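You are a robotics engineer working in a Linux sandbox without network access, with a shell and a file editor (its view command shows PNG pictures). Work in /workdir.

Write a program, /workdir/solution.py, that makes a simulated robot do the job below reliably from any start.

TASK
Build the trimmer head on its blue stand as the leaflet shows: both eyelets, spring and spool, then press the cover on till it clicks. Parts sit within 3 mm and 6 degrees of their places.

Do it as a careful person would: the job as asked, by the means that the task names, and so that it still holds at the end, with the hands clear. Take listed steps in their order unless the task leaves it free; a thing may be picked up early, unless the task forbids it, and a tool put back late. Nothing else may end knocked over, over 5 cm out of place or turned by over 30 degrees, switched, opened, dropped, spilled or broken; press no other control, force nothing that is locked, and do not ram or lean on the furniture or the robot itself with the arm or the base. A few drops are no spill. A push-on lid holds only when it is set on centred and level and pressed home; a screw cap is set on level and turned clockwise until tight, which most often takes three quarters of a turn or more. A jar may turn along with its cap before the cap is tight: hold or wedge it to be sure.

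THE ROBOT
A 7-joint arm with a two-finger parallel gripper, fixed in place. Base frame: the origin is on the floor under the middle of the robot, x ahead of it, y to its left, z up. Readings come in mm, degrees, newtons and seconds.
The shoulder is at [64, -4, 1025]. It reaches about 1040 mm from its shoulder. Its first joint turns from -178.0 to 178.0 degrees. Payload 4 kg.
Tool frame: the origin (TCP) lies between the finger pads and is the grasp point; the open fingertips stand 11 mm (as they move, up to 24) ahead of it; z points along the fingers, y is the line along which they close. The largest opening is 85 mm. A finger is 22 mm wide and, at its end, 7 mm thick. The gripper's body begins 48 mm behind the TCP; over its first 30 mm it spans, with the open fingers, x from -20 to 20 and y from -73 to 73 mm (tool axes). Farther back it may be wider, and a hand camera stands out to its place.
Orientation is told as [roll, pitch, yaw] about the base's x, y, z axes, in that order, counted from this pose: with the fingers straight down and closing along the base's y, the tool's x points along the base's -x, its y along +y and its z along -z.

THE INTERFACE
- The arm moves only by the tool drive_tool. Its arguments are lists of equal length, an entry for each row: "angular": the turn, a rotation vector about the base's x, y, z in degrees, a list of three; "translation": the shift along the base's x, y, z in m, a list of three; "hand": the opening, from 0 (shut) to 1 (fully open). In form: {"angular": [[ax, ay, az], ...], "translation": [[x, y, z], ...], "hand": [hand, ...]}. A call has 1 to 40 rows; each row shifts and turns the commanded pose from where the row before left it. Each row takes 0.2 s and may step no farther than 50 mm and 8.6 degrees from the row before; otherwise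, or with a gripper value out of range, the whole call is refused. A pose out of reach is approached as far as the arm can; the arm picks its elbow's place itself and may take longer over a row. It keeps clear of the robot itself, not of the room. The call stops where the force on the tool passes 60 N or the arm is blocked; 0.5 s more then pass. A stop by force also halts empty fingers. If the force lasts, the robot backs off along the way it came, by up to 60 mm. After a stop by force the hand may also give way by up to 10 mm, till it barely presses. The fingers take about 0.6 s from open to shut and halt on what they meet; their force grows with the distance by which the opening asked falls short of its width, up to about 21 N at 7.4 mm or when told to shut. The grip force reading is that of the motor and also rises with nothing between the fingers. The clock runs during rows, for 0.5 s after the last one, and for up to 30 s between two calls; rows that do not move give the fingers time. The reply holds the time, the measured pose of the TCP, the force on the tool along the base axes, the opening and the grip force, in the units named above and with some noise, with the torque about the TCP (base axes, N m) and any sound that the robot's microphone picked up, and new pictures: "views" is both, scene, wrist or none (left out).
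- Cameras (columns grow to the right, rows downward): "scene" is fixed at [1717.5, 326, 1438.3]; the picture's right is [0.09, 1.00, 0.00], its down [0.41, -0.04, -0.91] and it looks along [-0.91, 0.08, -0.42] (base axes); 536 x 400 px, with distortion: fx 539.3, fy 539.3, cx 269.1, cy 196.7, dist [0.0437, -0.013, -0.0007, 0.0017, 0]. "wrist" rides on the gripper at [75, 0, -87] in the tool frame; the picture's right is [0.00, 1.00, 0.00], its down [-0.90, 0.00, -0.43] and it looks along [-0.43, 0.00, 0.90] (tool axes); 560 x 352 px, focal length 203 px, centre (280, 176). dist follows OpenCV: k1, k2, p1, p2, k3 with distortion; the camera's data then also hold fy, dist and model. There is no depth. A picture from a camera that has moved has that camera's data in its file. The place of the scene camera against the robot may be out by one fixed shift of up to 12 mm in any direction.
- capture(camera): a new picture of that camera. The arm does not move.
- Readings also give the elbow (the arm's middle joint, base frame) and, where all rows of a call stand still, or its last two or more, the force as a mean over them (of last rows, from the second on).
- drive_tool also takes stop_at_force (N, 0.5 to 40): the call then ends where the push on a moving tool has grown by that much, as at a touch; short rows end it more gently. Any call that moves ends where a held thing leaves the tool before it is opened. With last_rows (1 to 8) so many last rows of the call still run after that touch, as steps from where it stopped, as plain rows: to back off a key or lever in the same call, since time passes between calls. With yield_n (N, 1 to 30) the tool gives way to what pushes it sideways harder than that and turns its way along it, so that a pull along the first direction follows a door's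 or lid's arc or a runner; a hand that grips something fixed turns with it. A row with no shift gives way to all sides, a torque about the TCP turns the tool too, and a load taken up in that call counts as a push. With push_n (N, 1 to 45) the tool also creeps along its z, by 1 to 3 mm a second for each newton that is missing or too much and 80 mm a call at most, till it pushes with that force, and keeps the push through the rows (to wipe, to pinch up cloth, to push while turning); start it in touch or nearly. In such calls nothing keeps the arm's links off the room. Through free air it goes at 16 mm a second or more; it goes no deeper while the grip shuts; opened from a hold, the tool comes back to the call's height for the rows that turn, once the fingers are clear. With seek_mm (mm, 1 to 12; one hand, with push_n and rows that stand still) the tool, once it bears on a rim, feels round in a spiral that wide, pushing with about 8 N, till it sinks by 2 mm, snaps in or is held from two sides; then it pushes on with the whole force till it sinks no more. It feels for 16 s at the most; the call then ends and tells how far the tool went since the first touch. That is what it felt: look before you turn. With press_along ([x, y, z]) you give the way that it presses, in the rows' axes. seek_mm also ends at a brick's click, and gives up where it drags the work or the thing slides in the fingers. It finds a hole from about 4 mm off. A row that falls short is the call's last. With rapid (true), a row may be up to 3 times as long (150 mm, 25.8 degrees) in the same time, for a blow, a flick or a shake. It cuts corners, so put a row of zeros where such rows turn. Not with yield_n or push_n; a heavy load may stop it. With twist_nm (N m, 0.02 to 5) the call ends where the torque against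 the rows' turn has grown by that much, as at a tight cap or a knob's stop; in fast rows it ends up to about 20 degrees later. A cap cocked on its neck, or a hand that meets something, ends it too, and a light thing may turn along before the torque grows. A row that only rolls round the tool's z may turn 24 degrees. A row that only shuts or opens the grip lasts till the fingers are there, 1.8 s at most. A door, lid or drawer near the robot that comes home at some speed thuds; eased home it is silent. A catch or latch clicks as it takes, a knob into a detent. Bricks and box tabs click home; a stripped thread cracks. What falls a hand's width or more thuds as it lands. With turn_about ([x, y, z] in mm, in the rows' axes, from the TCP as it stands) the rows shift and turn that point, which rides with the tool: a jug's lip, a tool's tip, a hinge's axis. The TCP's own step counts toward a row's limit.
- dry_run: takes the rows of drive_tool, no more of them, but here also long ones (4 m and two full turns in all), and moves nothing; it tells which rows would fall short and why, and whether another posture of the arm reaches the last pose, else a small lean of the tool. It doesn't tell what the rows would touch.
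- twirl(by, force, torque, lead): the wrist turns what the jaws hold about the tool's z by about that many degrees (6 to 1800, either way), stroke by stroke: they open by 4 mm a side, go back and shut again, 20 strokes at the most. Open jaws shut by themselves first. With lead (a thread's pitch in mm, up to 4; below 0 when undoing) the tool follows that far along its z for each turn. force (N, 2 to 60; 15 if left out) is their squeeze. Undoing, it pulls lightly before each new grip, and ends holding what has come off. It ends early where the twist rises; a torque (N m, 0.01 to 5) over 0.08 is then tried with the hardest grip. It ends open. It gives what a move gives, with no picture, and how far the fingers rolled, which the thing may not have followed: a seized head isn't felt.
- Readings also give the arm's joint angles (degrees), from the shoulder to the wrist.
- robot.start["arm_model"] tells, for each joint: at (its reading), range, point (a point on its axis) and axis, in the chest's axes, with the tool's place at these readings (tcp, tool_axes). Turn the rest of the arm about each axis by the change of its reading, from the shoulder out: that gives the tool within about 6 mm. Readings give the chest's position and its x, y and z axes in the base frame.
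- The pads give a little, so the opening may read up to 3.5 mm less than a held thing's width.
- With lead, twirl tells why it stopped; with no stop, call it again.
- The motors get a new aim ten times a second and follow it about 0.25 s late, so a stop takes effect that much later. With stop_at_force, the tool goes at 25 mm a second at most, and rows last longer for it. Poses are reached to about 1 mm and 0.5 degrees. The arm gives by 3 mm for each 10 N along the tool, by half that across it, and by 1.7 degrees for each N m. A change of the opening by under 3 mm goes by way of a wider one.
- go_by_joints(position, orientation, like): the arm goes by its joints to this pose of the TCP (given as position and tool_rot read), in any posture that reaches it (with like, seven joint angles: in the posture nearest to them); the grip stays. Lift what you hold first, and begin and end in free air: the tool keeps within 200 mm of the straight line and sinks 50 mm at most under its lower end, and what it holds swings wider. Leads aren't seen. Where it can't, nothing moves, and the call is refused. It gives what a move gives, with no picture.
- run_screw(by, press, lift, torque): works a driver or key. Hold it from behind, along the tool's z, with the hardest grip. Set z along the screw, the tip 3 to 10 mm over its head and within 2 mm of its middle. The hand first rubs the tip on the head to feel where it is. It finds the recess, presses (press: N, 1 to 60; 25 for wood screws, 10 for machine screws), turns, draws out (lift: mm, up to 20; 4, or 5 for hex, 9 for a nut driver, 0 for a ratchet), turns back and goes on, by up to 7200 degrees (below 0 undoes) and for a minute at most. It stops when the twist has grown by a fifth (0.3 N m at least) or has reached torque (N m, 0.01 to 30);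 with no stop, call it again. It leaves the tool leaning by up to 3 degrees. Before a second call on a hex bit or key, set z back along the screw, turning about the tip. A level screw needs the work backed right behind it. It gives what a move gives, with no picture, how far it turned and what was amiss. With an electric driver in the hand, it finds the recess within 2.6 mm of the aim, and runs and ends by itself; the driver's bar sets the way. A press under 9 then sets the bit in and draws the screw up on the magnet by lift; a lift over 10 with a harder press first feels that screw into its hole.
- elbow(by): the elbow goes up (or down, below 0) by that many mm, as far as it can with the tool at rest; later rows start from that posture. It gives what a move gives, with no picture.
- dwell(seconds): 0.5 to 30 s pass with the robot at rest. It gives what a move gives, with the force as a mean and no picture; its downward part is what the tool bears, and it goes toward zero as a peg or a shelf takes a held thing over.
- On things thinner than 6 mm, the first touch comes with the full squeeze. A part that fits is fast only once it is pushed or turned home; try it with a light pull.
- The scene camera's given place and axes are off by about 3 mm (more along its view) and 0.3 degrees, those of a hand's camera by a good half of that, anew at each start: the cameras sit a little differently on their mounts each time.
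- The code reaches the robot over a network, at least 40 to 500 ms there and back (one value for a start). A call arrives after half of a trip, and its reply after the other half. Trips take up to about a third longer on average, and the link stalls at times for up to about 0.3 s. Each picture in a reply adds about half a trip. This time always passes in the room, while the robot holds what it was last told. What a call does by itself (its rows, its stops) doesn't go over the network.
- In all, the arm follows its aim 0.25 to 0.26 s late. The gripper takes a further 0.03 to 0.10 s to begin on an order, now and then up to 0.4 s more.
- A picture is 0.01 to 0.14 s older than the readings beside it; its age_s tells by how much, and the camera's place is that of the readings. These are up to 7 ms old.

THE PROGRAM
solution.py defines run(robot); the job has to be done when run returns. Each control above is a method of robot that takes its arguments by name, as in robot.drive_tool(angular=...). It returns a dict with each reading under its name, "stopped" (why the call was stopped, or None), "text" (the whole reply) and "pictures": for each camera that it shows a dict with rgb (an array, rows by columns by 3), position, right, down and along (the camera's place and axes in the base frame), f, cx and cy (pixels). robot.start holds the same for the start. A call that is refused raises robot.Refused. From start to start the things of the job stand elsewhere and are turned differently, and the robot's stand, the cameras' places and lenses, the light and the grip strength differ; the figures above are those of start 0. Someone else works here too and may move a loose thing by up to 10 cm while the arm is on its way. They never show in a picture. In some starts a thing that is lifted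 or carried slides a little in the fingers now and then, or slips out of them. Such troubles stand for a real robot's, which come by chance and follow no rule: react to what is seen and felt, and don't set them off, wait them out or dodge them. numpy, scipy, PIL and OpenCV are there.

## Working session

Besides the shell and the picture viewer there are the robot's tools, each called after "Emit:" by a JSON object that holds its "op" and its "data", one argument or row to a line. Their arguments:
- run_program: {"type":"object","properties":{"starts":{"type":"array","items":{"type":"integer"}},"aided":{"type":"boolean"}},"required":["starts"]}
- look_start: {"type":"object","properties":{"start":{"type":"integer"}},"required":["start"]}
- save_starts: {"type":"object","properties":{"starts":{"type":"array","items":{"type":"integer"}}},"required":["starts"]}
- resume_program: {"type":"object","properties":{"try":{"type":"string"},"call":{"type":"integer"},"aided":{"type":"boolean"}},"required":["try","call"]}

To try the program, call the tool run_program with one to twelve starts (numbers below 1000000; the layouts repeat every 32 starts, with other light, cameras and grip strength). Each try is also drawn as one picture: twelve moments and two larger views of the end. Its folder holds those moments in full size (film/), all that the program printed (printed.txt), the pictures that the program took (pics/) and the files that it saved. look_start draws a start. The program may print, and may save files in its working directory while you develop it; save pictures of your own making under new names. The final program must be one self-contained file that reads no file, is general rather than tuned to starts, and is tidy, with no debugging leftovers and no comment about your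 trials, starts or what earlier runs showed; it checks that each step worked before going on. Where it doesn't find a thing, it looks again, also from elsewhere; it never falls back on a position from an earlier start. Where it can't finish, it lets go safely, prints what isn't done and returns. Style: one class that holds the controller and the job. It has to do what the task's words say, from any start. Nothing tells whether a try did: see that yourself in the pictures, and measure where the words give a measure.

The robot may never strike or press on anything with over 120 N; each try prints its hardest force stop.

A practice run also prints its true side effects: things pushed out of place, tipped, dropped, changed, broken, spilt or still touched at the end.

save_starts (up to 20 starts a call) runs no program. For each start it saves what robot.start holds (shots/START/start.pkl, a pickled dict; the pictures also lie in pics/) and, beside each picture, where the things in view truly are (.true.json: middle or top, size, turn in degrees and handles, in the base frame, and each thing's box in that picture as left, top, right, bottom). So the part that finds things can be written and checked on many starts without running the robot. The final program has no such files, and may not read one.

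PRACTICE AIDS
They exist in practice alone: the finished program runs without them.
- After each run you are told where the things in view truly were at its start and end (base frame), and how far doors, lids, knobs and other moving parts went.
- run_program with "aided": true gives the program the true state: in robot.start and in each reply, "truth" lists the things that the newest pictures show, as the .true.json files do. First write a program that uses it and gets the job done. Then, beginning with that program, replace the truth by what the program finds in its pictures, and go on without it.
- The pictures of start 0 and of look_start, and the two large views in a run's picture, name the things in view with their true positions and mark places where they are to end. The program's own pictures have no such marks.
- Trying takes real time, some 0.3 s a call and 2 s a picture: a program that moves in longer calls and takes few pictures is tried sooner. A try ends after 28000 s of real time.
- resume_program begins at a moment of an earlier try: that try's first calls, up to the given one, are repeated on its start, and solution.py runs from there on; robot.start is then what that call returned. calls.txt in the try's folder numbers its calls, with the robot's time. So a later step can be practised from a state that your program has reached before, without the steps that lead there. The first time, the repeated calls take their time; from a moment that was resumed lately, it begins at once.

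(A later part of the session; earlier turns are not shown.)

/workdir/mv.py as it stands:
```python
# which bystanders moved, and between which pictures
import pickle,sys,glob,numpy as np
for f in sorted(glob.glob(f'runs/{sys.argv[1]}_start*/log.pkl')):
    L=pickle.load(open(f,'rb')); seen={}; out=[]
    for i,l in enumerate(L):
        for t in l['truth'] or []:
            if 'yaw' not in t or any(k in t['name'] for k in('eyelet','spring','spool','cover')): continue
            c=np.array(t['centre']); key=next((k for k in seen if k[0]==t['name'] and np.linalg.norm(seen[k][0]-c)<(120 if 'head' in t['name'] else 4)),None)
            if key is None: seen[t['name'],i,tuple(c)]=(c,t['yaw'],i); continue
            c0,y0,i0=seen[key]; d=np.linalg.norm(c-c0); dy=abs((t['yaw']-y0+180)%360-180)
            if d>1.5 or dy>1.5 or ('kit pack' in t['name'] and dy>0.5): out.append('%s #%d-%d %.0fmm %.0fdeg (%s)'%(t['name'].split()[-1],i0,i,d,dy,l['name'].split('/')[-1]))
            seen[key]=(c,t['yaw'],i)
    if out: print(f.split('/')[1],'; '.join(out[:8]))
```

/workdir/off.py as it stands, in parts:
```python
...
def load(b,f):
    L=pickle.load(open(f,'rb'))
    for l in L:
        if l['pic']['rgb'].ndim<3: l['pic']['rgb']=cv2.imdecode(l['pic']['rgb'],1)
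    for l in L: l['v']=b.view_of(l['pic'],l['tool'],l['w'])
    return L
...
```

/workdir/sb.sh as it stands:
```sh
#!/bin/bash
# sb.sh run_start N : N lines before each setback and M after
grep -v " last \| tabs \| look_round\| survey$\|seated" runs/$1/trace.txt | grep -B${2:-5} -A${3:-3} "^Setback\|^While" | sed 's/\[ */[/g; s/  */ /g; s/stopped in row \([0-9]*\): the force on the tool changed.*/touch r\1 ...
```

Emit:
{"op": "run_program", "data": {
  "starts": [96,97,98,99,100,101,102,103,104,105,106,111],
  "aided": true
}}

```text
start 96: the program ran to its end; ended at 572 s after 328 calls; force stops 0; side effects: none; picture: runs/020_start96/film.png
truly, at the start (base frame, mm): trimmer head stand middle [473.0, 510.0, 846.0], turned 156.0 degrees; line eyelet middle [637.0, 244.0, 813.0], turned -2.0 degrees; line eyelet middle [673.0, 123.0, 809.0], turned 154.0 degrees; feed spring middle [863.0, 156.0, 811.0], turned -70.0 degrees; line spool middle [626.0, 367.0, 835.0], turned 135.0 degrees; head cover middle [724.0, 300.0, 821.0], turned 131.0 degrees
truly, at the end (base frame, mm): trimmer head stand middle [473.0, 510.0, 846.0], turned 156.0 degrees; line eyelet middle [520.0, 489.0, 873.0], turned -24.0 degrees; line spool middle [473.0, 509.0, 881.0], turned 157.0 degrees; head cover middle [473.0, 510.0, 885.0], turned 157.0 degrees; filing kit lid middle [728.0, 512.0, 826.0], turned to -0.0 degrees (shut 0.0, open 120.0); file handle middle [714.0, 557.0, 814.0], turned -48.0 degrees; filing kit pack middle [728.0, 512.0, 808.0], turned -47.0 degrees; round file middle [765.0, 536.0, 812.0], turned 133.0 degrees; round file middle [770.0, 541.0, 812.0], turned 133.0 degrees; depth gauge middle [767.0, 464.0, 805.0], turned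 -45.0 degrees; flat file middle [780.0, 542.0, 817.0], turned -47.0 degrees; left guide roller middle [780.0, 492.0, 809.0], turned to -36000.0 degrees (shut -36000.0, open 36000.0); blue head parts tray middle [675.0, 273.0, 810.0], turned -45.0 degrees; roller guide middle [789.0, 482.0, 808.0], turned -47.0 degrees; right guide roller middle [799.0, 471.0, 809.0], turned to -36000.0 degrees (shut -36000.0, open 36000.0); flange nut middle [838.0, 343.0, 804.0], turned -45.0 degrees
truly, parts that move: filing kit lid turns from 0 (shut) to 120 (open) degrees: -0 at the start, -0 to -0 on the way, -0 at the end; left guide roller turns from -36000 (shut) to 36000 (open) degrees: -36000 at the start, -36000 to -36000 on the way, -36000 at the end; right guide roller turns from -36000 (shut) to 36000 (open) degrees: -36000 at the start, -36000 to -36000 on the way, -36000 at the end
Setback: the fingers did not close on the eyelet. done 5 calls 328 pics 74 real 652

start 97: the program ran to its end; ended at 661 s after 338 calls; force stops 0; side effects: none; picture: runs/020_start97/film.png
truly, at the start (base frame, mm): trimmer head stand middle [370.0, 366.0, 846.0], turned 34.0 degrees; line eyelet middle [530.0, 100.0, 809.0], turned -83.0 degrees; line eyelet middle [622.0, 70.0, 813.0], turned 40.0 degrees; feed spring middle [424.0, 215.0, 811.0], turned 103.0 degrees; line spool middle [530.0, 225.0, 835.0], turned -35.0 degrees; head cover middle [735.0, 159.0, 822.0], turned 107.0 degrees; trimmer head leaflet middle [126.0, 687.0, 933.0], turned -37.0 degrees
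truly, at the end (base frame, mm): trimmer head stand middle [421.0, 417.0, 846.0], turned 31.0 degrees; line eyelet middle [465.0, 444.0, 873.0], turned 31.0 degrees; line eyelet middle [376.0, 390.0, 873.0], turned -149.0 degrees; line spool middle [421.0, 417.0, 881.0], turned -20.0 degrees; head cover middle [421.0, 417.0, 885.0], turned -149.0 degrees; file handle middle [643.0, 486.0, 814.0], turned -48.0 degrees; filing kit lid middle [657.0, 441.0, 826.0], turned to -0.0 degrees (shut 0.0, open 120.0); filing kit pack middle [657.0, 441.0, 808.0], turned -47.0 degrees; round file middle [694.0, 465.0, 812.0], turned 133.0 degrees; round file middle [700.0, 471.0, 812.0], turned 133.0 degrees; flat file middle [709.0, 472.0, 817.0], turned -47.0 degrees; depth gauge middle [696.0, 393.0, 805.0], turned -45.0 degrees; roller guide middle [719.0, 411.0, 808.0], turned -47.0 degrees; blue head parts tray middle [604.0, 201.0, 810.0], turned -45.0 degrees; tuning screwdriver middle [319.0, 786.0, 803.0], turned -50.0 degrees; trimmer head leaflet middle [126.0, 687.0, 933.0], turned -37.0 degrees
truly, parts that move: filing kit lid turns from 0 (shut) to 120 (open) degrees: -0 at the start, -0 to -0 on the way, -0 at the end; left guide roller turns from -36000 (shut) to 36000 (open) degrees: -36000 at the start, -36000 to -36000 on the way, -36000 at the end; right guide roller turns from -36000 (shut) to 36000 (open) degrees: -36000 at the start, -36000 to -36000 on the way, -36000 at the end
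Setback: the cover slipped out of the fingers. done 5 calls 338 pics 75 real 743

start 98: the program ran to its end; ended at 472 s after 272 calls; force stops 0; side effects: none; picture: runs/020_start98/film.png
truly, at the start (base frame, mm): trimmer head stand middle [454.0, 398.0, 846.0], turned -139.0 degrees; line eyelet middle [520.0, 481.0, 809.0], turned 75.0 degrees; line eyelet middle [728.0, 293.0, 809.0], turned -66.0 degrees; feed spring middle [630.0, 201.0, 815.0], turned 71.0 degrees; line spool middle [612.0, 290.0, 835.0], turned -47.0 degrees; head cover middle [720.0, 170.0, 824.0], turned -47.0 degrees
truly, at the end (base frame, mm): trimmer head stand middle [454.0, 398.0, 846.0], turned -139.0 degrees; line eyelet middle [493.0, 432.0, 873.0], turned 41.0 degrees; line spool middle [454.0, 398.0, 881.0], turned -36.0 degrees; head cover middle [454.0, 398.0, 885.0], turned 41.0 degrees; filing kit lid middle [728.0, 441.0, 826.0], turned to -0.0 degrees (shut 0.0, open 120.0); file handle middle [714.0, 486.0, 814.0], turned -48.0 degrees; filing kit pack middle [728.0, 442.0, 808.0], turned -47.0 degrees; blue head parts tray middle [649.0, 214.0, 810.0], turned -47.0 degrees; round file middle [765.0, 465.0, 812.0], turned 133.0 degrees; depth gauge middle [767.0, 393.0, 805.0], turned -45.0 degrees; round file middle [770.0, 471.0, 812.0], turned 133.0 degrees; flat file middle [780.0, 472.0, 817.0], turned -47.0 degrees; left guide roller middle [780.0, 421.0, 809.0], turned to -36000.0 degrees (shut -36000.0, open 36000.0); roller guide middle [789.0, 411.0, 808.0], turned -47.0 degrees; right guide roller middle [799.0, 401.0, 809.0], turned to -36000.0 degrees (shut -36000.0, open 36000.0); flange nut middle [838.0, 273.0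, 804.0], turned -45.0 degrees
truly, parts that move: filing kit lid turns from 0 (shut) to 120 (open) degrees: -0 at the start, -0 to -0 on the way, -0 at the end; left guide roller turns from -36000 (shut) to 36000 (open) degrees: -36000 at the start, -36000 to -36000 on the way, -36000 at the end; right guide roller turns from -36000 (shut) to 36000 (open) degrees: -36000 at the start, -36000 to -36000 on the way, -36000 at the end
 done 5 calls 272 pics 52 real 579

start 99: the program ran to its end; ended at 544 s after 281 calls; force stops 0; side effects: none; picture: runs/020_start99/film.png
truly, at the start (base frame, mm): trimmer head stand middle [525.0, 366.0, 846.0], turned 140.0 degrees; line eyelet middle [897.0, 126.0, 809.0], turned -55.0 degrees; line eyelet middle [690.0, 329.0, 809.0], turned -79.0 degrees; feed spring middle [560.0, 191.0, 815.0], turned -136.0 degrees; line spool middle [701.0, 215.0, 835.0], turned 44.0 degrees; head cover middle [750.0, 29.0, 821.0], turned -112.0 degrees; trimmer head leaflet middle [252.0, 603.0, 933.0], turned -45.0 degrees
truly, at the end (base frame, mm): trimmer head stand middle [525.0, 366.0, 846.0], turned 140.0 degrees; line eyelet middle [486.0, 400.0, 873.0], turned -41.0 degrees; line spool middle [525.0, 366.0, 881.0], turned 64.0 degrees; head cover middle [525.0, 366.0, 885.0], turned -41.0 degrees; filing kit lid middle [763.0, 406.0, 826.0], turned to -0.0 degrees (shut 0.0, open 120.0); file handle middle [749.0, 450.0, 814.0], turned -48.0 degrees; filing kit pack middle [764.0, 406.0, 808.0], turned -48.0 degrees; round file middle [800.0, 430.0, 812.0], turned 133.0 degrees; depth gauge middle [803.0, 357.0, 805.0], turned -45.0 degrees; round file middle [806.0, 435.0, 812.0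], turned 132.0 degrees; flat file middle [816.0, 436.0, 817.0], turned -48.0 degrees; left guide roller middle [816.0, 386.0, 809.0], turned to -36000.0 degrees (shut -36000.0, open 36000.0); roller guide middle [825.0, 375.0, 808.0], turned -48.0 degrees; right guide roller middle [834.0, 365.0, 809.0], turned to -36000.0 degrees (shut -36000.0, open 36000.0); blue head parts tray middle [702.0, 152.0, 810.0], turned -44.0 degrees; flange nut middle [873.0, 237.0, 804.0], turned -45.0 degrees
truly, parts that move: filing kit lid turns from 0 (shut) to 120 (open) degrees: -0 at the start, -0 to -0 on the way, -0 at the end; left guide roller turns from -36000 (shut) to 36000 (open) degrees: -36000 at the start, -36000 to -36000 on the way, -36000 at the end; right guide roller turns from -36000 (shut) to 36000 (open) degrees: -36000 at the start, -36000 to -36000 on the way, -36000 at the end
 done 5 calls 281 pics 60 real 623

start 100: the program ran to its end; ended at 485 s after 268 calls; force stops 0; side effects: none; picture: runs/020_start100/film.png
truly, at the start (base frame, mm): trimmer head stand middle [479.0, 294.0, 846.0], turned 63.0 degrees; line eyelet middle [636.0, 270.0, 809.0], turned 89.0 degrees; line eyelet middle [650.0, 55.0, 813.0], turned -18.0 degrees; feed spring middle [543.0, 202.0, 811.0], turned 65.0 degrees; line spool middle [693.0, 169.0, 835.0], turned 82.0 degrees; head cover middle [835.0, -12.0, 821.0], turned 93.0 degrees; blue head parts tray middle [711.0, 96.0, 810.0], turned -45.0 degrees
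truly, at the end (base frame, mm): trimmer head stand middle [479.0, 294.0, 846.0], turned 63.0 degrees; line eyelet middle [503.0, 341.0, 873.0], turned 63.0 degrees; line eyelet middle [455.0, 248.0, 873.0], turned -117.0 degrees; line spool middle [479.0, 294.0, 881.0], turned 101.0 degrees; head cover middle [479.0, 294.0, 885.0], turned 63.0 degrees; blue head parts tray middle [711.0, 95.0, 810.0], turned -45.0 degrees; filing kit lid middle [763.0, 335.0, 826.0], turned to -0.0 degrees (shut 0.0, open 120.0); file handle middle [749.0, 380.0, 814.0], turned -48.0 degrees; filing kit pack middle [764.0, 335.0, 808.0], turned -47.0 degrees; depth gauge middle [802.0, 287.0, 805.0], turned -45.0 degrees; round file middle [800.0, 359.0, 812.0], turned 133.0 degrees; round file middle [806.0, 365.0, 812.0], turned 133.0 degrees; roller guide middle [825.0, 305.0, 808.0], turned -47.0 degrees; flat file middle [816.0, 365.0, 817.0], turned -47.0 degrees; flange nut middle [873.0, 167.0, 804.0], turned -45.0 degrees; trimmer head leaflet middle [248.0, 566.0, 933.0], turned -37.0 degrees
truly, parts that move: filing kit lid turns from 0 (shut) to 120 (open) degrees: -0 at the start, -0 to -0 on the way, -0 at the end; left guide roller turns from -36000 (shut) to 36000 (open) degrees: -36000 at the start, -36000 to -36000 on the way, -36000 at the end; right guide roller turns from -36000 (shut) to 36000 (open) degrees: -36000 at the start, -36000 to -36000 on the way, -36000 at the end
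 done 5 calls 268 pics 52 real 593

start 101: the program ran to its end; ended at 63 s after 25 calls; force stops 0; side effects: none; picture: runs/020_start101/film.png
truly, at the start (base frame, mm): trimmer head stand middle [561.0, 307.0, 846.0], turned 138.0 degrees; line eyelet middle [703.0, 256.0, 809.0], turned -141.0 degrees; line eyelet middle [617.0, 207.0, 809.0], turned -173.0 degrees; feed spring middle [921.0, 48.0, 811.0], turned -66.0 degrees; line spool middle [722.0, 115.0, 835.0], turned -77.0 degrees; head cover middle [815.0, -6.0, 823.0], turned -35.0 degrees
truly, at the end (base frame, mm): trimmer head stand middle [500.0, 271.0, 846.0], turned 137.0 degrees; line eyelet middle [703.0, 256.0, 809.0], turned -141.0 degrees; line eyelet middle [617.0, 207.0, 809.0], turned -173.0 degrees; feed spring middle [921.0, 48.0, 811.0], turned -66.0 degrees; line spool middle [722.0, 115.0, 835.0], turned -77.0 degrees; head cover middle [815.0, -6.0, 823.0], turned -35.0 degrees; filing kit lid middle [799.0, 300.0, 826.0], turned to -0.0 degrees (shut 0.0, open 120.0); file handle middle [784.0, 345.0, 814.0], turned -48.0 degrees; filing kit pack middle [799.0, 300.0, 808.0], turned -47.0 degrees; round file middle [835.0, 324.0, 812.0], turned 133.0 degrees; depth gauge middle [838.0, 252.0, 805.0], turned -45.0 degrees; blue head parts tray middle [737.0, 56.0, 810.0], turned -45.0 degrees; round file middle [841.0, 329.0, 812.0], turned 133.0 degrees; flat file middle [851.0, 330.0, 817.0], turned -47.0 degrees; left guide roller middle [851.0, 280.0, 809.0], turned to -36000.0 degrees (shut -36000.0, open 36000.0); roller guide middle [860.0, 270.0, 808.0], turned -47.0 degrees
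truly, parts that move: filing kit lid turns from 0 (shut) to 120 (open) degrees: -0 at the start, -0 to -0 on the way, -0 at the end; left guide roller turns from -36000 (shut) to 36000 (open) degrees: -36000 at the start, -36000 to -36000 on the way, -36000 at the end
GAVE UP
Setback: the arm was stopped on its way. Setback: the arm was stopped on its way. Setback: the arm was stopped on its way. Setback: the arm was stopped on its way. Setback: the arm was stopped on its way. Setback: the arm was stopped on its way. done 0 calls 25 pics 6 real 127

start 102: the program ran to its end; ended at 476 s after 281 calls; force stops 0; side effects: none; picture: runs/020_start102/film.png
truly, at the start (base frame, mm): trimmer head stand middle [378.0, 296.0, 846.0], turned 2.0 degrees; line eyelet middle [457.0, 421.0, 809.0], turned -81.0 degrees; line eyelet middle [495.0, 348.0, 809.0], turned -105.0 degrees; feed spring middle [571.0, 13.0, 811.0], turned 84.0 degrees; line spool middle [563.0, 206.0, 835.0], turned -45.0 degrees; head cover middle [725.0, 110.0, 821.0], turned 106.0 degrees; blue head parts tray middle [605.0, 131.0, 810.0], turned -45.0 degrees
truly, at the end (base frame, mm): trimmer head stand middle [378.0, 296.0, 846.0], turned 2.0 degrees; line eyelet middle [430.0, 298.0, 873.0], turned 2.0 degrees; line spool middle [379.0, 297.0, 881.0], turned -28.0 degrees; head cover middle [378.0, 296.0, 885.0], turned -178.0 degrees; filing kit lid middle [657.0, 370.0, 826.0], turned to -0.0 degrees (shut 0.0, open 120.0); blue head parts tray middle [604.0, 131.0, 810.0], turned -45.0 degrees; file handle middle [643.0, 415.0, 814.0], turned -48.0 degrees; filing kit pack middle [657.0, 371.0, 808.0], turned -47.0 degrees; depth gauge middle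 [696.0, 322.0, 805.0], turned -45.0 degrees; round file middle [694.0, 395.0, 812.0], turned 133.0 degrees; left guide roller middle [709.0, 350.0, 809.0], turned to -36000.0 degrees (shut -36000.0, open 36000.0); round file middle [700.0, 400.0, 812.0], turned 133.0 degrees; flat file middle [709.0, 401.0, 817.0], turned -47.0 degrees; roller guide middle [719.0, 340.0, 808.0], turned -47.0 degrees; right guide roller middle [728.0, 330.0, 809.0], turned to -36000.0 degrees (shut -36000.0, open 36000.0); flange nut middle [767.0, 202.0, 804.0], turned -45.0 degrees
truly, parts that move: filing kit lid turns from 0 (shut) to 120 (open) degrees: -0 at the start, -0 to -0 on the way, -0 at the end; right guide roller turns from -36000 (shut) to 36000 (open) degrees: -36000 at the start, -36000 to -36000 on the way, -36000 at the end; left guide roller turns from -36000 (shut) to 36000 (open) degrees: -36000 at the start, -36000 to -36000 on the way, -36000 at the end
 done 5 calls 281 pics 53 real 631

start 103: the program ran to its end; ended at 617 s after 336 calls; force stops 0; side effects: none; picture: runs/020_start103/film.png
truly, at the start (base frame, mm): trimmer head stand middle [555.0, 319.0, 846.0], turned 132.0 degrees; line eyelet middle [442.0, 279.0, 809.0], turned 174.0 degrees; line eyelet middle [496.0, 154.0, 809.0], turned -154.0 degrees; feed spring middle [747.0, -24.0, 815.0], turned 56.0 degrees; line spool middle [713.0, 152.0, 835.0], turned 138.0 degrees; head cover middle [821.0, 64.0, 823.0], turned -153.0 degrees; trimmer head leaflet middle [279.0, 498.0, 933.0], turned -44.0 degrees
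truly, at the end (base frame, mm): trimmer head stand middle [555.0, 319.0, 846.0], turned 132.0 degrees; line eyelet middle [520.0, 358.0, 873.0], turned -47.0 degrees; line spool middle [554.0, 320.0, 881.0], turned 151.0 degrees; head cover middle [555.0, 319.0, 885.0], turned 132.0 degrees; filing kit lid middle [763.0, 335.0, 826.0], turned to -0.0 degrees (shut 0.0, open 120.0); file handle middle [749.0, 380.0, 814.0], turned -48.0 degrees; filing kit pack middle [764.0, 335.0, 808.0], turned -47.0 degrees; round file middle [800.0, 359.0, 812.0], turned 133.0 degrees; round file middle [806.0, 365.0, 812.0], turned 133.0 degrees; flat file middle [816.0, 365.0, 817.0], turned -47.0 degrees; depth gauge middle [802.0, 287.0, 805.0], turned -45.0 degrees; left guide roller middle [815.0, 315.0, 809.0], turned to -36000.0 degrees (shut -36000.0, open 36000.0); roller guide middle [825.0, 305.0, 808.0], turned -47.0 degrees; right guide roller middle [834.0, 295.0, 809.0], turned to -36000.0 degrees (shut -36000.0, open 36000.0); blue head parts tray middle [713.0, 99.0, 810.0], turned -49.0 degrees; flange nut middle [873.0, 167.0, 804.0], turned -45.0 degrees
truly, parts that move: filing kit lid turns from 0 (shut) to 120 (open) degrees: -0 at the start, -0 to -0 on the way, -0 at the end; left guide roller turns from -36000 (shut) to 36000 (open) degrees: -36000 at the start, -36000 to -36000 on the way, -36000 at the end; right guide roller turns from -36000 (shut) to 36000 (open) degrees: -36000 at the start, -36000 to -36000 on the way, -36000 at the end
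Setback: the eyelet is no longer where it was. done 5 calls 336 pics 74 real 694

start 104: the program ran to its end; ended at 499 s after 254 calls; force stops 0; side effects: none; picture: runs/020_start104/film.png
truly, at the start (base frame, mm): trimmer head stand middle [440.0, 422.0, 846.0], turned 135.0 degrees; line eyelet middle [646.0, 199.0, 813.0], turned 118.0 degrees; line eyelet middle [342.0, 378.0, 809.0], turned -115.0 degrees; feed spring middle [615.0, 73.0, 815.0], turned -23.0 degrees; line spool middle [578.0, 228.0, 835.0], turned -39.0 degrees; head cover middle [749.0, -10.0, 818.0], turned -52.0 degrees; trimmer head leaflet middle [170.0, 612.0, 933.0], turned -48.0 degrees
truly, at the end (base frame, mm): trimmer head stand middle [440.0, 422.0, 846.0], turned 135.0 degrees; line eyelet middle [403.0, 459.0, 873.0], turned -45.0 degrees; line spool middle [440.0, 422.0, 881.0], turned -29.0 degrees; head cover middle [440.0, 422.0, 885.0], turned -44.0 degrees; filing kit lid middle [693.0, 406.0, 826.0], turned to -0.0 degrees (shut 0.0, open 120.0); file handle middle [678.0, 450.0, 814.0], turned -48.0 degrees; filing kit pack middle [693.0, 406.0, 808.0], turned -48.0 degrees; round file middle [729.0, 430.0, 812.0], turned 133.0 degrees; round file middle [735.0, 435.0, 812.0], turned 132.0 degrees; depth gauge middle [732.0, 357.0, 805.0], turned -45.0 degrees; flat file middle [745.0, 436.0, 817.0], turned -48.0 degrees; left guide roller middle [745.0, 386.0, 809.0], turned to -36000.0 degrees (shut -36000.0, open 36000.0); roller guide middle [754.0, 375.0, 808.0], turned -48.0 degrees; right guide roller middle [764.0, 365.0, 809.0], turned to -36000.0 degrees (shut -36000.0, open 36000.0); blue head parts tray middle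 [627.0, 158.0, 810.0], turned -39.0 degrees; flange nut middle [803.0, 237.0, 804.0], turned -45.0 degrees
truly, parts that move: filing kit lid turns from 0 (shut) to 120 (open) degrees: -0 at the start, -0 to -0 on the way, -0 at the end; left guide roller turns from -36000 (shut) to 36000 (open) degrees: -36000 at the start, -36000 to -36000 on the way, -36000 at the end; right guide roller turns from -36000 (shut) to 36000 (open) degrees: -36000 at the start, -36000 to -36000 on the way, -36000 at the end
 done 5 calls 254 pics 52 real 609

start 105: the program ran to its end; ended at 49 s after 21 calls; force stops 0; side effects: none; picture: runs/020_start105/film.png
truly, at the start (base frame, mm): trimmer head stand middle [469.0, 419.0, 846.0], turned 7.0 degrees; line eyelet middle [502.0, 216.0, 809.0], turned -69.0 degrees; line eyelet middle [564.0, 226.0, 813.0], turned 77.0 degrees; feed spring middle [706.0, 85.0, 815.0], turned 166.0 degrees; line spool middle [620.0, 285.0, 835.0], turned 56.0 degrees; head cover middle [825.0, 131.0, 821.0], turned 44.0 degrees
truly, at the end (base frame, mm): trimmer head stand middle [469.0, 419.0, 846.0], turned 7.0 degrees; line eyelet middle [502.0, 216.0, 809.0], turned -69.0 degrees; line eyelet middle [564.0, 226.0, 813.0], turned 77.0 degrees; feed spring middle [706.0, 85.0, 815.0], turned 166.0 degrees; line spool middle [620.0, 285.0, 835.0], turned 56.0 degrees; head cover middle [825.0, 131.0, 821.0], turned 44.0 degrees; trimmer head leaflet middle [200.0, 693.0, 933.0], turned -52.0 degrees
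truly, parts that move: filing kit lid turns from 0 (shut) to 120 (open) degrees: -0 at the start, -0 to -0 on the way, -0 at the end
GAVE UP
Setback: the arm was stopped on its way. Setback: the arm was stopped on its way. Setback: the arm was stopped on its way. Setback: the arm was stopped on its way. Setback: the arm was stopped on its way. Setback: the arm was stopped on its way. done 0 calls 21 pics 5 real 105

start 106: the program ran to its end; ended at 523 s after 314 calls; force stops 0; side effects: none; picture: runs/020_start106/film.png
truly, at the start (base frame, mm): trimmer head stand middle [485.0, 292.0, 846.0], turned -59.0 degrees; line eyelet middle [410.0, 174.0, 809.0], turned 89.0 degrees; line eyelet middle [681.0, 19.0, 813.0], turned -164.0 degrees; feed spring middle [357.0, 266.0, 811.0], turned 161.0 degrees; line spool middle [669.0, 126.0, 835.0], turned -148.0 degrees; head cover middle [789.0, -47.0, 821.0], turned -70.0 degrees; trimmer head leaflet middle [240.0, 530.0, 933.0], turned -50.0 degrees; tuning screwdriver middle [390.0, 644.0, 803.0], turned -50.0 degrees
truly, at the end (base frame, mm): trimmer head stand middle [485.0, 292.0, 846.0], turned -59.0 degrees; line eyelet middle [458.0, 336.0, 873.0], turned -59.0 degrees; line spool middle [485.0, 291.0, 881.0], turned -131.0 degrees; head cover middle [485.0, 292.0, 885.0], turned -58.0 degrees; filing kit lid middle [728.0, 299.0, 826.0], turned to -0.0 degrees (shut 0.0, open 120.0); file handle middle [714.0, 344.0, 814.0], turned -48.0 degrees; filing kit pack middle [728.0, 300.0, 808.0], turned -48.0 degrees; blue head parts tray middle [675.0, 69.0, 810.0], turned -45.0 degrees; depth gauge middle [767.0, 251.0, 805.0], turned -45.0 degrees; round file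 middle [765.0, 324.0, 812.0], turned 133.0 degrees; round file middle [770.0, 329.0, 812.0], turned 132.0 degrees; left guide roller middle [780.0, 280.0, 809.0], turned to -36000.0 degrees (shut -36000.0, open 36000.0); flat file middle [780.0, 330.0, 817.0], turned -48.0 degrees; roller guide middle [790.0, 269.0, 808.0], turned -48.0 degrees; right guide roller middle [799.0, 259.0, 809.0], turned to -36000.0 degrees (shut -36000.0, open 36000.0); flange nut middle [838.0, 131.0, 804.0], turned -45.0 degrees
truly, parts that move: filing kit lid turns from 0 (shut) to 120 (open) degrees: -0 at the start, -0 to -0 on the way, -0 at the end; left guide roller turns from -36000 (shut) to 36000 (open) degrees: -36000 at the start, -36000 to -36000 on the way, -36000 at the end; right guide roller turns from -36000 (shut) to 36000 (open) degrees: -36000 at the start, -36000 to -36000 on the way, -36000 at the end
 done 5 calls 314 pics 59 real 631

start 111: the program ran to its end; ended at 570 s after 301 calls; force stops 0; side effects: none; picture: runs/020_start111/film.png
truly, at the start (base frame, mm): trimmer head stand middle [312.0, 529.0, 846.0], turned 28.0 degrees; line eyelet middle [459.0, 217.0, 813.0], turned 34.0 degrees; line eyelet middle [636.0, 337.0, 809.0], turned 101.0 degrees; feed spring middle [413.0, 473.0, 811.0], turned -126.0 degrees; line spool middle [458.0, 361.0, 835.0], turned -49.0 degrees; head cover middle [580.0, 191.0, 821.0], turned -123.0 degrees; blue head parts tray middle [493.0, 283.0, 810.0], turned -49.0 degrees; filing kit lid middle [551.0, 547.0, 826.0], turned to -0.0 degrees (shut 0.0, open 120.0); depth gauge middle [590.0, 499.0, 805.0], turned -45.0 degrees; flange nut middle [661.0, 379.0, 804.0],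 turned -45.0 degrees; flange nut middle [686.0, 340.0, 804.0], turned -25.0 degrees; filing kit pack middle [551.0, 548.0, 808.0], turned -47.0 degrees; left guide roller middle [603.0, 527.0, 809.0], turned to -36000.0 degrees (shut -36000.0, open 36000.0); roller guide middle [613.0, 517.0, 808.0], turned -47.0 degrees; file handle middle [537.0, 592.0, 814.0], turned -48.0 degrees; round file middle [588.0, 571.0, 812.0], turned 133.0 degrees
truly, at the end (base frame, mm): trimmer head stand middle [297.0, 598.0, 846.0], turned 27.0 degrees; line eyelet middle [251.0, 574.0, 873.0], turned 27.0 degrees; line eyelet middle [344.0, 622.0, 873.0], turned -153.0 degrees; line spool middle [297.0, 597.0, 881.0], turned -21.0 degrees; head cover middle [297.0, 598.0, 885.0], turned -153.0 degrees; file handle middle [537.0, 592.0, 814.0], turned -48.0 degrees; filing kit lid middle [551.0, 547.0, 826.0], turned to -0.0 degrees (shut 0.0, open 120.0); filing kit pack middle [551.0, 548.0, 808.0], turned -47.0 degrees; round file middle [588.0, 571.0, 812.0], turned 133.0 degrees; round file middle [593.0, 577.0, 812.0], turned 133.0 degrees; flat file middle [603.0, 578.0, 817.0], turned -47.0 degrees; depth gauge middle [590.0, 499.0, 805.0], turned -45.0 degrees; left guide roller middle [603.0, 527.0, 809.0], turned to -36000.0 degrees (shut -36000.0, open 36000.0); roller guide middle [613.0, 517.0, 808.0], turned -47.0 degrees; right guide roller middle [622.0, 507.0, 809.0], turned to -36000.0 degrees (shut -36000.0, open 36000.0); blue head parts tray middle [493.0, 283.0, 810.0], turned -49.0 degrees
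truly, parts that move: filing kit lid turns from 0 (shut) to 120 (open) degrees: -0 at the start, -0 to -0 on the way, -0 at the end; left guide roller turns from -36000 (shut) to 36000 (open) degrees: -36000 at the start, -36000 to -36000 on the way, -36000 at the end; right guide roller turns from -36000 (shut) to 36000 (open) degrees: -36000 at the start, -36000 to -36000 on the way, -36000 at the end; bench scale tare button slides from 0 (shut) to 2 (open) mm: -0 at the start, -0 to -0 on the way, -0 at the end
 done 5 calls 301 pics 60 real 657
```

```bash
cd /workdir && cut -c1-330 runs/020_start101/trace.txt | head -16; cut -c1-330 runs/020_start105/trace.txt | head -14; for s in 96 97 103; do ./sb.sh 020_start$s 5 8 | cut -c1-170; done; python mv.py 020
```

```text
  #-1 c0 survey
  #3 c14 stop [ 238.5  435.6 1126.1] F [-0.6, 0.1, 0.3] w 85.3 out of reach, approached as far as the arm can: row 2 (row 2: joint 1 at its end (1 is at the shoulder); short by 5.0 mm and 1.0 degrees)
  #4 c15 placed cover [816.   -6.  838.6] y0.0 t0.0 ERR [ 1.   0.  -2.4] yaw 35.0 tilt7
  #4 c15 placed spool [727.  116.  859.6] y0.0 t0.0 ERR [ 5.   1.  -5.9] yaw 77.0 tilt0
  #4 c15 placed housing [562.  307.  878.6] y-42.0 t0.0 ERR [ 1.   0.  -3.4] yaw 0.0 tilt0
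   #5 c20 stop [576.2 265.4 927.4] F [-0.5, -0.5, -0.4] w 85.3 out of reach, approached as far as the arm can: row 3 (row 3: joint 1 at its end (1 is at the shoulder); short by 12.0 mm and 7.0 degrees)
Setback: the arm was stopped on its way.
  #5 c20 survey
  #5 c21 stop [576.4 262.9 949.9] F [-0.8, 0.1, -0.2] w 85.3 out of reach, approached as far as the arm can: row 1 (row 1: joint 1 at its end (1 is at the shoulder); short by 11.0 mm and 1.0 degrees)
Setback: the arm was stopped on its way.
  #5 c21 survey
  #5 c22 stop [576.4 262.3 967.7] F [-0.4, -0.8, 0.4] w 85.3 out of reach, approached as far as the arm can: row 1 (row 1: joint 1 at its end (1 is at the shoulder); short by 9.0 mm and 0.0 degrees)
Setback: the arm was stopped on its way.
  #5 c22 survey
  #5 c23 stop [575.6 260.3 981. ] F [-0.6, -0.9, 0.3] w 85.3 out of reach, approached as far as the arm can: row 1 (row 1: joint 1 at its end (1 is at the shoulder); short by 15.0 mm and 0.0 degrees)
Setback: the arm was stopped on its way.
  #-1 c0 survey
  #3 c14 stop [ 224.6  438.  1125.5] F [0.0, -0.2, -0.3] w 85.1 out of reach, approached as far as the arm can: row 3 (row 3: joint 1 at its end (1 is at the shoulder); short by 24.0 mm and 3.0 degrees)
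  #4 c15 placed cover [822.  129.  843.3] y0.0 t0.0 ERR [-3.  -2.   4.3] yaw -44.0 tilt4
  #4 c15 placed spool [619.  283.  864.3] y0.0 t0.0 ERR [-1.  -2.  -1.2] yaw -56.0 tilt0
  #4 c15 placed housing [470.  420.  883.3] y6.0 t0.0 ERR [1.  1.  1.3] yaw -1.0 tilt0
   #4 c16 stop [ 228.6  436.7 1124.6] F [0.1, -0.6, 0.5] w 85.1 out of reach, approached as far as the arm can: row 1 (row 1: joint 1 at its end (1 is at the shoulder); short by 29.0 mm and 3.0 degrees)
Setback: the arm was stopped on its way.
  #4 c16 survey
  #4 c17 stop [ 218.8  439.9 1127.2] F [-0.3, 0.2, 0.9] w 85.1 out of reach, approached as far as the arm can: row 1 (row 1: joint 1 at its end (1 is at the shoulder); short by 22.0 mm and 3.0 degrees)
Setback: the arm was stopped on its way.
  #4 c17 survey
  #4 c18 stop [ 217.1  441.5 1128.1] F [0.5, 1.0, 0.2] w 85.1 out of reach, approached as far as the arm can: row 1 (row 1: joint 1 at its end (1 is at the shoulder); short by 19.0 mm and 2.0 degrees)
Setback: the arm was stopped on its way.
  #4 c18 survey
#23 c93 release [520.4 490.1 882.3] y-23.6 t0.0 ERR [0.4 1.1 0.3] yaw -0.6 tilt0 F [-0.8, -0.4, 1.5] rel [51.6 0.4 -0.3]
#25 c105 inspect housing sup 0.88 [473.1 510.5 882.6] y-23.6 t0.0 ERR [0.1 0.5 0.6] yaw 0.4 tilt0
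#26 c110 inspect eyelet sup 0.12 [864.9 160.4 820.9] y-130.0 t0.0 ERR [191.9 37.4 2.9] yaw 76.0 tilt0
#27 c113 inspect eyelet sup 0.91 [673.2 123.7 819. ] y154.0 t0.0 ERR [0.2 0.7 1. ] yaw -0.0 tilt0
#27 c113 take eyelet slant 0 turn 90 d11 True [673.2 123.7 819. ] y154.0 t0.0 ERR [0.2 0.7 1. ] yaw -0.0 tilt0
Setback: the fingers did not close on the eyelet.
#34 c139 survey cover sup 0.77 [720. 299.9 839.1] y0.0 t0.0 ERR [-4. -0.1 0.1] yaw 49.0 tilt7
#34 c139 survey spool sup 0.72 [623. 366.9 864.1] y0.0 t0.0 ERR [-3. -0.1 -1.4] yaw 45.0 tilt0
#34 c139 survey housing sup 0.69 [473.1 510.5 882.6] y-23.6 t0.0 ERR [0.1 0.5 0.6] yaw 0.4 tilt0
#35 c143 inspect eyelet sup 0.17 [680.6 133.6 818.6] y-124.1 t0.0 ERR [57.6 -25.4 0.6] yaw 68.9 tilt0
#40 c159 inspect eyelet sup 0.90 [622.9 160.3 819.1] y166.7 t0.0 ERR [-0.1 1.3 1.1] yaw -0.3 tilt0
#40 c159 take eyelet slant 0 turn 90 d11 True [622.9 160.3 819.1] y166.7 t0.0 ERR [-0.1 1.3 1.1] yaw -0.3 tilt0
#41 c171 held w 9.9 [0.2 0. 13.6] [622.9 160.3 818. ] y166.4 t0.0 ERR [0.9 1.3 -39. ] yaw -0.6 tilt0
#41 c171 insert
#51 c243 inspect cover sup 0.94 [734.3 159.9 839.8] y0.4 t8.1 ERR [-1.1 -0.6 -0. ] yaw 73.4 tilt8
#55 c255 take cover slant 8 turn -135 d14 True [734.4 159.9 839.9] y-71.8 t8.0 ERR [-0.9 -0.6 0. ] yaw 1.2 tilt8
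#56 c264 held w 56.1 [2. 0. 8.8] [734.3 160. 839.9] y-71.8 t8.1 ERR [0.9 0.5 -37.9] yaw 1.2 tilt8
#56 c264 insert
#56 c267 LOST [487.6 360.9 961.9] F [0.1, 0.0, -0.1] w 85.0 
Setback: the cover slipped out of the fingers.
#62 c280 survey cover sup 0.05 [485.7 362.8 838.1] y0.0 t0.0 ERR [-20.3 14.8 -7.9] yaw -23.0 tilt7
#62 c280 placed cover [503.9 344.9 846.1] y0.0 t0.0 ERR [-2.1 -3.1 0.1] yaw -23.0 tilt7
#64 c289 inspect housing sup 0.87 [420. 415.9 882.1] y31.0 t0.0 ERR [-1. -1.1 0.1] yaw 0.0 tilt0
#66 c297 inspect cover sup 0.93 [505.9 344.6 845.8] y0.3 t6.6 ERR [-0.9 -1.5 -0.1] yaw -22.7 tilt7
#70 c309 take cover slant 0 turn 135 d14 True [506. 344.7 846.3] y23.2 t6.5 ERR [-0.9 -1.4 0.4] yaw 0.2 tilt7
#71 c321 held w 56.0 [0.5 0. 7.9] [505.9 344.6 846. ] y23.2 t6.6 ERR [1.1 0.5 -35.9] yaw 0.2 tilt7
#71 c321 insert
#72 c324 check_grip cover sup 0.82 [419.3 417.1 957. ] y30.8 t0.2 ERR [-0.8 -0.9 -0. ] yaw -0.2 tilt0
#6 c22 inspect housing sup 0.83 [555.3 319.6 880.1] y-47.5 t0.0 ERR [0.3 0.6 -1.9] yaw 0.5 tilt0
#12 c41 cal [-1. 0.2 -1.6 -0.2 -0.2 0.1] [555. 320.8 882.4] y-47.6 t0.0 ERR [0. 1.8 0.4] yaw 0.4 tilt0 board True [0.97, 0.87, 0.82, 0.88, 0
Done: measuring the housing.
#21 c70 inspect eyelet sup 0.90 [441.8 280.7 818.8] y174.5 t0.0 ERR [-0.2 1.7 0.8] yaw 0.5 tilt0
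#21 c70 take eyelet slant 10 turn -90 d11 True [441.8 280.7 818.8] y174.5 t0.0 ERR [-0.2 1.7 0.8] yaw 0.5 tilt0
Setback: the eyelet is no longer where it was.
#28 c88 survey cover sup 0.74 [825. 65.9 836.6] y0.0 t0.0 ERR [4. 1.9 -4.4] yaw -27.0 tilt7
#28 c88 survey spool sup 0.63 [715. 151.9 861.6] y0.0 t0.0 ERR [2. -0.1 -3.9] yaw 42.0 tilt0
#28 c88 survey housing sup 0.55 [555. 320.8 882.4] y-47.6 t0.0 ERR [0. 1.8 0.4] yaw 0.4 tilt0
#29 c92 inspect eyelet sup 0.01 [432.8 279.7 818.8] y-35.5 t0.0 ERR [-58.2 43.7 0.8] yaw -24.5 tilt0
#34 c109 inspect eyelet sup 0.90 [491. 237.1 819.2] y169.2 t0.0 ERR [0. 1.1 1.2] yaw 0.2 tilt0
#34 c109 take eyelet slant 0 turn 90 d11 True [491. 237.1 819.2] y169.2 t0.0 ERR [0. 1.1 1.2] yaw 0.2 tilt0
#35 c125 held w 10.0 [0.3 0. 14.4] [490.9 237.1 817.6] y169.0 t0.0 ERR [0.9 1.1 -37.4] yaw 0.0 tilt1
#35 c125 insert
020_start101 stand #4-5 71mm 1deg (inspect)
020_start111 stand #4-5 71mm 1deg (inspect)
020_start97 stand #4-5 72mm 3deg (inspect)
```

Emit:
{"op": "save_starts", "data": {
  "starts": [101,105,128,129,130,131,132,133,134,135,136,137,138,139,140,141,142,143]
}}

```text
shots/101: start.pkl, pics/000_scene.true.json, pics/000_wrist.true.json
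shots/105: start.pkl, pics/000_scene.true.json, pics/000_wrist.true.json
shots/128: start.pkl, pics/000_scene.true.json, pics/000_wrist.true.json
shots/129: start.pkl, pics/000_scene.true.json, pics/000_wrist.true.json
shots/130: start.pkl, pics/000_scene.true.json, pics/000_wrist.true.json
shots/131: start.pkl, pics/000_scene.true.json, pics/000_wrist.true.json
shots/132: start.pkl, pics/000_scene.true.json, pics/000_wrist.true.json
shots/133: start.pkl, pics/000_scene.true.json, pics/000_wrist.true.json
shots/134: start.pkl, pics/000_scene.true.json, pics/000_wrist.true.json
shots/135: start.pkl, pics/000_scene.true.json, pics/000_wrist.true.json
shots/136: start.pkl, pics/000_scene.true.json, pics/000_wrist.true.json
shots/137: start.pkl, pics/000_scene.true.json, pics/000_wrist.true.json
shots/138: start.pkl, pics/000_scene.true.json, pics/000_wrist.true.json
shots/139: start.pkl, pics/000_scene.true.json, pics/000_wrist.true.json
shots/140: start.pkl, pics/000_scene.true.json, pics/000_wrist.true.json
shots/141: start.pkl, pics/000_scene.true.json, pics/000_wrist.true.json
shots/142: start.pkl, pics/000_scene.true.json, pics/000_wrist.true.json
shots/143: start.pkl, pics/000_scene.true.json, pics/000_wrist.true.json
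```

View /workdir/runs/020_start105/film.png

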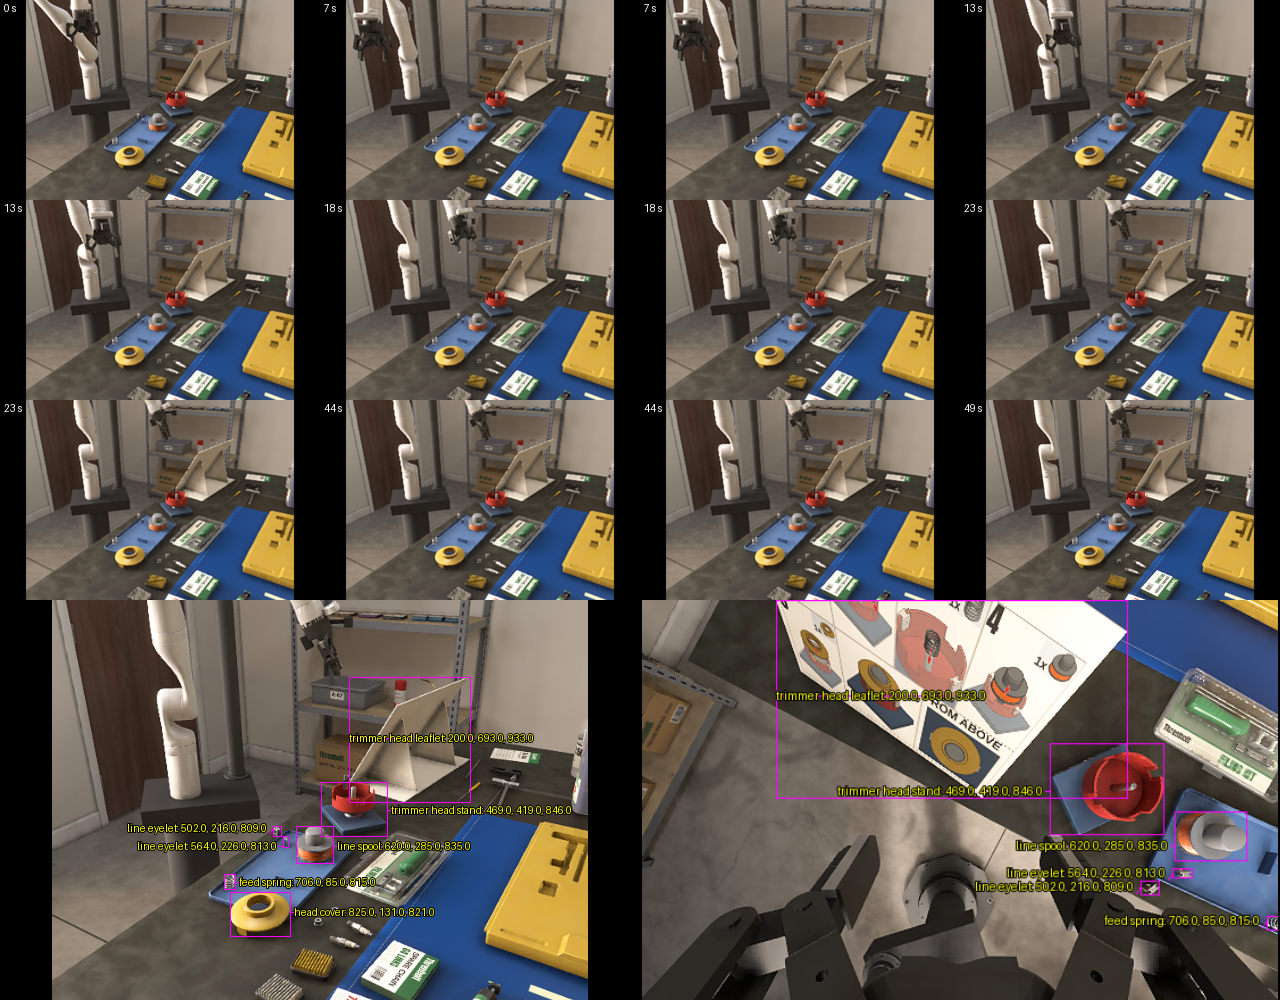

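```bash
cd /workdir && python - <<'E'
import pickle,glob,numpy as np
np.set_printoptions(precision=1,suppress=True,linewidth=200)
for f in sorted(glob.glob('shots/*/start.pkl'),key=lambda f:int(f.split('/')[1])):
    s=pickle.load(open(f,'rb')); print(f.split('/')[1],s['joint angles'],s['position'],s['tool_rot'],s['chest position'])
m=s['arm_model']
for k in m: print(k,m[k])
E
grep -h -o "j \[.*\] \[" runs/0{16,17,18,19,20}*/trace.txt | awk '{print $2,$3,$4,$5,$6,$7,$8}' | shuf -n 25 --random-source=solution.py
```

```text
0 [45.6, 2.4, 0.0, 86.7, 0.0, 90.9, 134.4] [291.1, 238.3, 1140.6] [0.0, 0.0, 0.0] [0.1, 0.0, 1024.7]
1 [46.0, 12.0, 0.3, 91.2, -0.1, 76.8, 134.3] [333.7, 283.5, 1055.0] [0.0, 0.0, 0.0] [0.1, 0.1, 1024.8]
2 [52.0, 20.1, 1.4, 79.8, -0.6, 80.1, 129.4] [344.8, 355.0, 1056.2] [0.1, 0.0, 0.0] [0.1, -0.1, 1024.8]
3 [30.7, 13.6, -8.9, 74.2, 2.1, 92.3, 140.7] [386.1, 249.7, 1137.5] [0.0, 0.0, 0.0] [0.0, -0.1, 1024.9]
4 [41.0, 26.0, -1.6, 68.3, 0.7, 85.8, 137.5] [429.0, 333.3, 1070.7] [0.0, 0.0, 0.0] [-0.2, -0.1, 1024.7]
5 [40.5, 16.6, -0.2, 79.3, 0.1, 84.1, 139.4] [387.7, 282.8, 1086.4] [0.0, 0.0, 0.0] [0.1, 0.1, 1024.8]
6 [84.9, 7.3, -0.1, 88.3, 0.0, 84.4, 95.0] [90.7, 364.9, 1101.9] [0.0, 0.0, 0.0] [0.1, 0.1, 1024.6]
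7 [-35.7, 21.2, -72.0, 87.3, 20.2, 86.1, 143.5] [421.5, 98.8, 1090.9] [0.0, 0.0, 0.0] [0.1, 0.1, 1024.6]
8 [43.4, 14.6, -4.0, 83.5, 1.0, 81.9, 132.6] [346.1, 302.6, 1078.3] [0.0, 0.0, 0.0] [-0.0, 0.0, 1024.7]
9 [74.4, 5.9, -0.6, 89.7, 0.1, 84.4, 105.0] [151.3, 344.3, 1103.0] [0.0, 0.0, 0.0] [-0.1, 0.0, 1024.8]
10 [-9.4, 27.5, 37.0, 73.8, -16.2, 83.9, -135.1] [480.3, -254.4, 1051.2] [0.0, 0.0, 0.0] [0.0, -0.0, 1024.9]
11 [65.8, 11.9, -1.6, 89.5, 0.3, 78.6, 112.4] [211.8, 364.3, 1065.0] [0.1, 0.0, 0.0] [-0.0, -0.1, 1024.8]
12 [-46.0, 29.0, -74.9, 88.0, 28.0, 84.4, 150.2] [460.0, 11.3, 1059.4] [0.0, -0.1, 0.0] [0.1, 0.0, 1024.8]
13 [46.9, 8.5, 0.1, 83.8, 0.0, 87.7, 133.2] [316.2, 275.1, 1119.0] [0.0, 0.0, 0.0] [0.2, 0.1, 1024.6]
14 [-8.4, 30.6, -46.2, 68.6, 21.5, 89.2, 146.2] [524.3, 142.6, 1077.8] [0.0, 0.0, 0.0] [0.3, -0.1, 1024.8]
15 [80.0, 6.6, -0.9, 85.1, 0.1, 88.4, 99.1] [116.1, 357.8, 1124.3] [0.0, 0.0, 0.0] [-0.0, -0.1, 1024.9]
101 [107.5, -35.3, 65.4, 91.4, 32.6, 102.7, 141.2] [375.2, -28.3, 1134.7] [0.0, 0.0, 0.0] [-0.0, -0.0, 1024.9]
105 [110.4, -31.3, 67.5, 88.9, 29.4, 102.4, 140.7] [376.3, 2.0, 1148.5] [0.0, 0.0, 0.0] [0.0, -0.0, 1025.0]
128 [-0.1, 23.5, -37.4, 78.7, 14.1, 82.5, 143.1] [469.3, 185.7, 1063.2] [0.0, 0.0, 0.0] [0.1, 0.1, 1024.8]
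129 [-52.3, 20.0, -95.9, 83.3, 20.1, 98.4, 139.0] [364.8, 91.8, 1160.8] [0.0, 0.0, 0.0] [0.1, 0.2, 1024.7]
130 [48.5, 14.3, -0.4, 78.1, 0.1, 87.6, 131.1] [334.3, 315.6, 1109.7] [0.0, 0.0, 0.0] [0.2, 0.1, 1025.0]
131 [45.3, 15.0, -1.0, 87.2, 0.3, 77.7, 133.7] [347.8, 300.7, 1055.0] [0.0, 0.0, 0.1] [-0.1, -0.0, 1024.7]
132 [23.2, 14.6, -19.8, 81.2, 4.9, 85.0, 137.1] [383.3, 253.7, 1096.1] [0.0, 0.0, -0.1] [-0.1, 0.1, 1024.8]
133 [108.8, -34.9, 66.3, 93.3, 32.2, 100.4, 139.6] [376.0, -15.6, 1124.2] [0.0, 0.0, 0.0] [0.0, -0.0, 1024.9]
134 [-5.1, 0.3, 6.6, 85.6, 0.0, 94.1, -168.3] [370.9, -63.0, 1158.2] [0.0, 0.0, 0.0] [-0.3, 0.1, 1024.9]
135 [7.3, 14.2, 27.9, 85.9, -6.7, 81.5, -159.2] [459.2, -96.7, 1075.6] [0.0, 0.0, 0.0] [0.0, -0.0, 1024.8]
136 [55.6, 13.7, -2.3, 84.6, 0.5, 81.7, 122.2] [280.4, 346.2, 1079.0] [0.0, 0.0, 0.0] [-0.0, -0.0, 1024.8]
137 [58.2, 3.8, 0.0, 81.8, 0.0, 94.4, 121.8] [238.3, 290.9, 1159.5] [0.0, 0.0, 0.0] [-0.3, -0.2, 1024.8]
138 [19.9, 18.2, -19.4, 74.7, 6.0, 88.1, 141.3] [424.7, 240.9, 1106.0] [0.0, 0.0, 0.0] [0.1, -0.1, 1024.8]
139 [12.3, 12.5, 33.0, 78.9, -6.8, 90.6, -159.9] [451.5, -87.3, 1127.8] [0.0, 0.0, 0.1] [0.1, 0.1, 1024.8]
140 [38.6, 22.2, -3.9, 73.0, 1.4, 84.8, 137.8] [414.6, 311.1, 1077.1] [0.1, 0.0, 0.1] [0.1, 0.1, 1024.8]
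141 [-17.1, 0.7, 6.9, 86.7, -0.1, 92.6, -156.0] [353.5, -128.7, 1150.3] [0.0, 0.0, 0.0] [-0.1, -0.0, 1024.7]
142 [-17.9, 13.2, 22.8, 75.6, -5.1, 92.2, -140.0] [396.8, -232.2, 1136.2] [0.0, 0.0, 0.0] [0.0, 0.2, 1024.8]
143 [42.7, 12.4, -0.1, 71.5, 0.0, 96.1, 137.3] [355.1, 274.7, 1159.6] [0.0, 0.0, 0.0] [-0.0, 0.1, 1024.8]
at [42.66, 12.42, -0.06, 71.49, 0.01, 96.1, 137.31]
range [[-175.0, 175.0], [-126.0, 126.0], [-175.0, 175.0], [2.0, 145.0], [-175.0, 175.0], [-117.0, 117.0], [-175.0, 175.0]]
point [[60.0, 0.0, -128.4], [63.6, -4.0, 0.0], [101.2, 22.0, 205.5], [130.2, 57.4, 410.9], [278.1, 202.6, 433.0], [355.4, 274.2, 444.3], [355.2, 274.3, 276.8]]
axis [[0.0, 0.0, 1.0], [-0.6777, 0.7354, 0.0], [-0.1581, -0.1457, -0.9766], [-0.6784, 0.7347, 0.0002], [-0.7306, -0.6745, -0.1061], [-0.6784, 0.7347, 0.0001], [0.0002, 0.0001, 1.0]]
slides [False, False, False, False, False, False, False]
tcp [355.2, 274.3, 134.8]
tool_axes [[-1.0, -0.0004, 0.0002], [-0.0004, 1.0, -0.0001], [-0.0002, -0.0001, -1.0]]
[40.4, 12.6, -63.0, 90.0, 16.4, 60.1, -12.5]
[-21.1, 62.1, -80.6, 86.5, 61.4, 83.5, -8.4]
[55.0, 53.2, 27.1, 52.6, -22.5, 77.4, 6.2]
[11.2, 6.5, -14.6, 91.4, 2.2, 57.6, -1.1]
[56.7, 6.0, -13.3, 91.9, 2.4, 57.0, -2.3]
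[51.1, 43.2, 18.6, 66.1, -13.0, 73.0, 11.7]
[44.2, 36.2, 7.4, 83.8, -4.0, 60.5, -6.6]
[25.2, 55.3, -44.4, 48.9, 35.3, 85.9, 35.8]
[-10.7, 5.4, 24.5, 93.4, -3.8, 57.4, 4.0]
[52.4, 58.5, -2.0, 38.2, 2.6, 83.1, 15.4]
[25.8, 54.4, -42.4, 59.2, 33.4, 77.1, -11.3]
[61.6, 54.9, 17.7, 47.3, -8.1, 74.8, -59.5]
[25.8, 55.3, -42.9, 57.6, 34.1, 78.4, 9.1]
[8.1, 68.4, 12.0, 19.3, -14.6, 56.5, 29.9]
[27.8, 61.2, 2.2, 27.8, 4.7, 82.8, -0.5]
[16.4, 46.1, -35.7, 73.5, 26.2, 68.9, -2.9]
[27.4, 51.0, -42.8, 58.8, 32.2, 80.6, -13.5]
[37.4, 56.1, -6.6, 43.8, 5.1, 81.1, 68.2]
[-10.8, 5.4, 24.5, 93.4, -4.1, 57.4, 4.2]
[42.5, 45.1, 5.1, 66.3, -4.5, 69.3, 13.5]
[27.8, 57.4, 2.3, 19.5, 4.7, 95.5, 0.8]
[60.3, 49.1, 13.9, 35.3, -10.1, 96.5, -47.3]
[15.9, 50.4, 12.3, 49.3, -10.9, 68.8, 5.7]
[-21.1, 62.0, -80.6, 86.5, 61.4, 83.4, -8.4]
[40.1, 12.3, -63.1, 90.4, 16.2, 59.7, -12.5]
```

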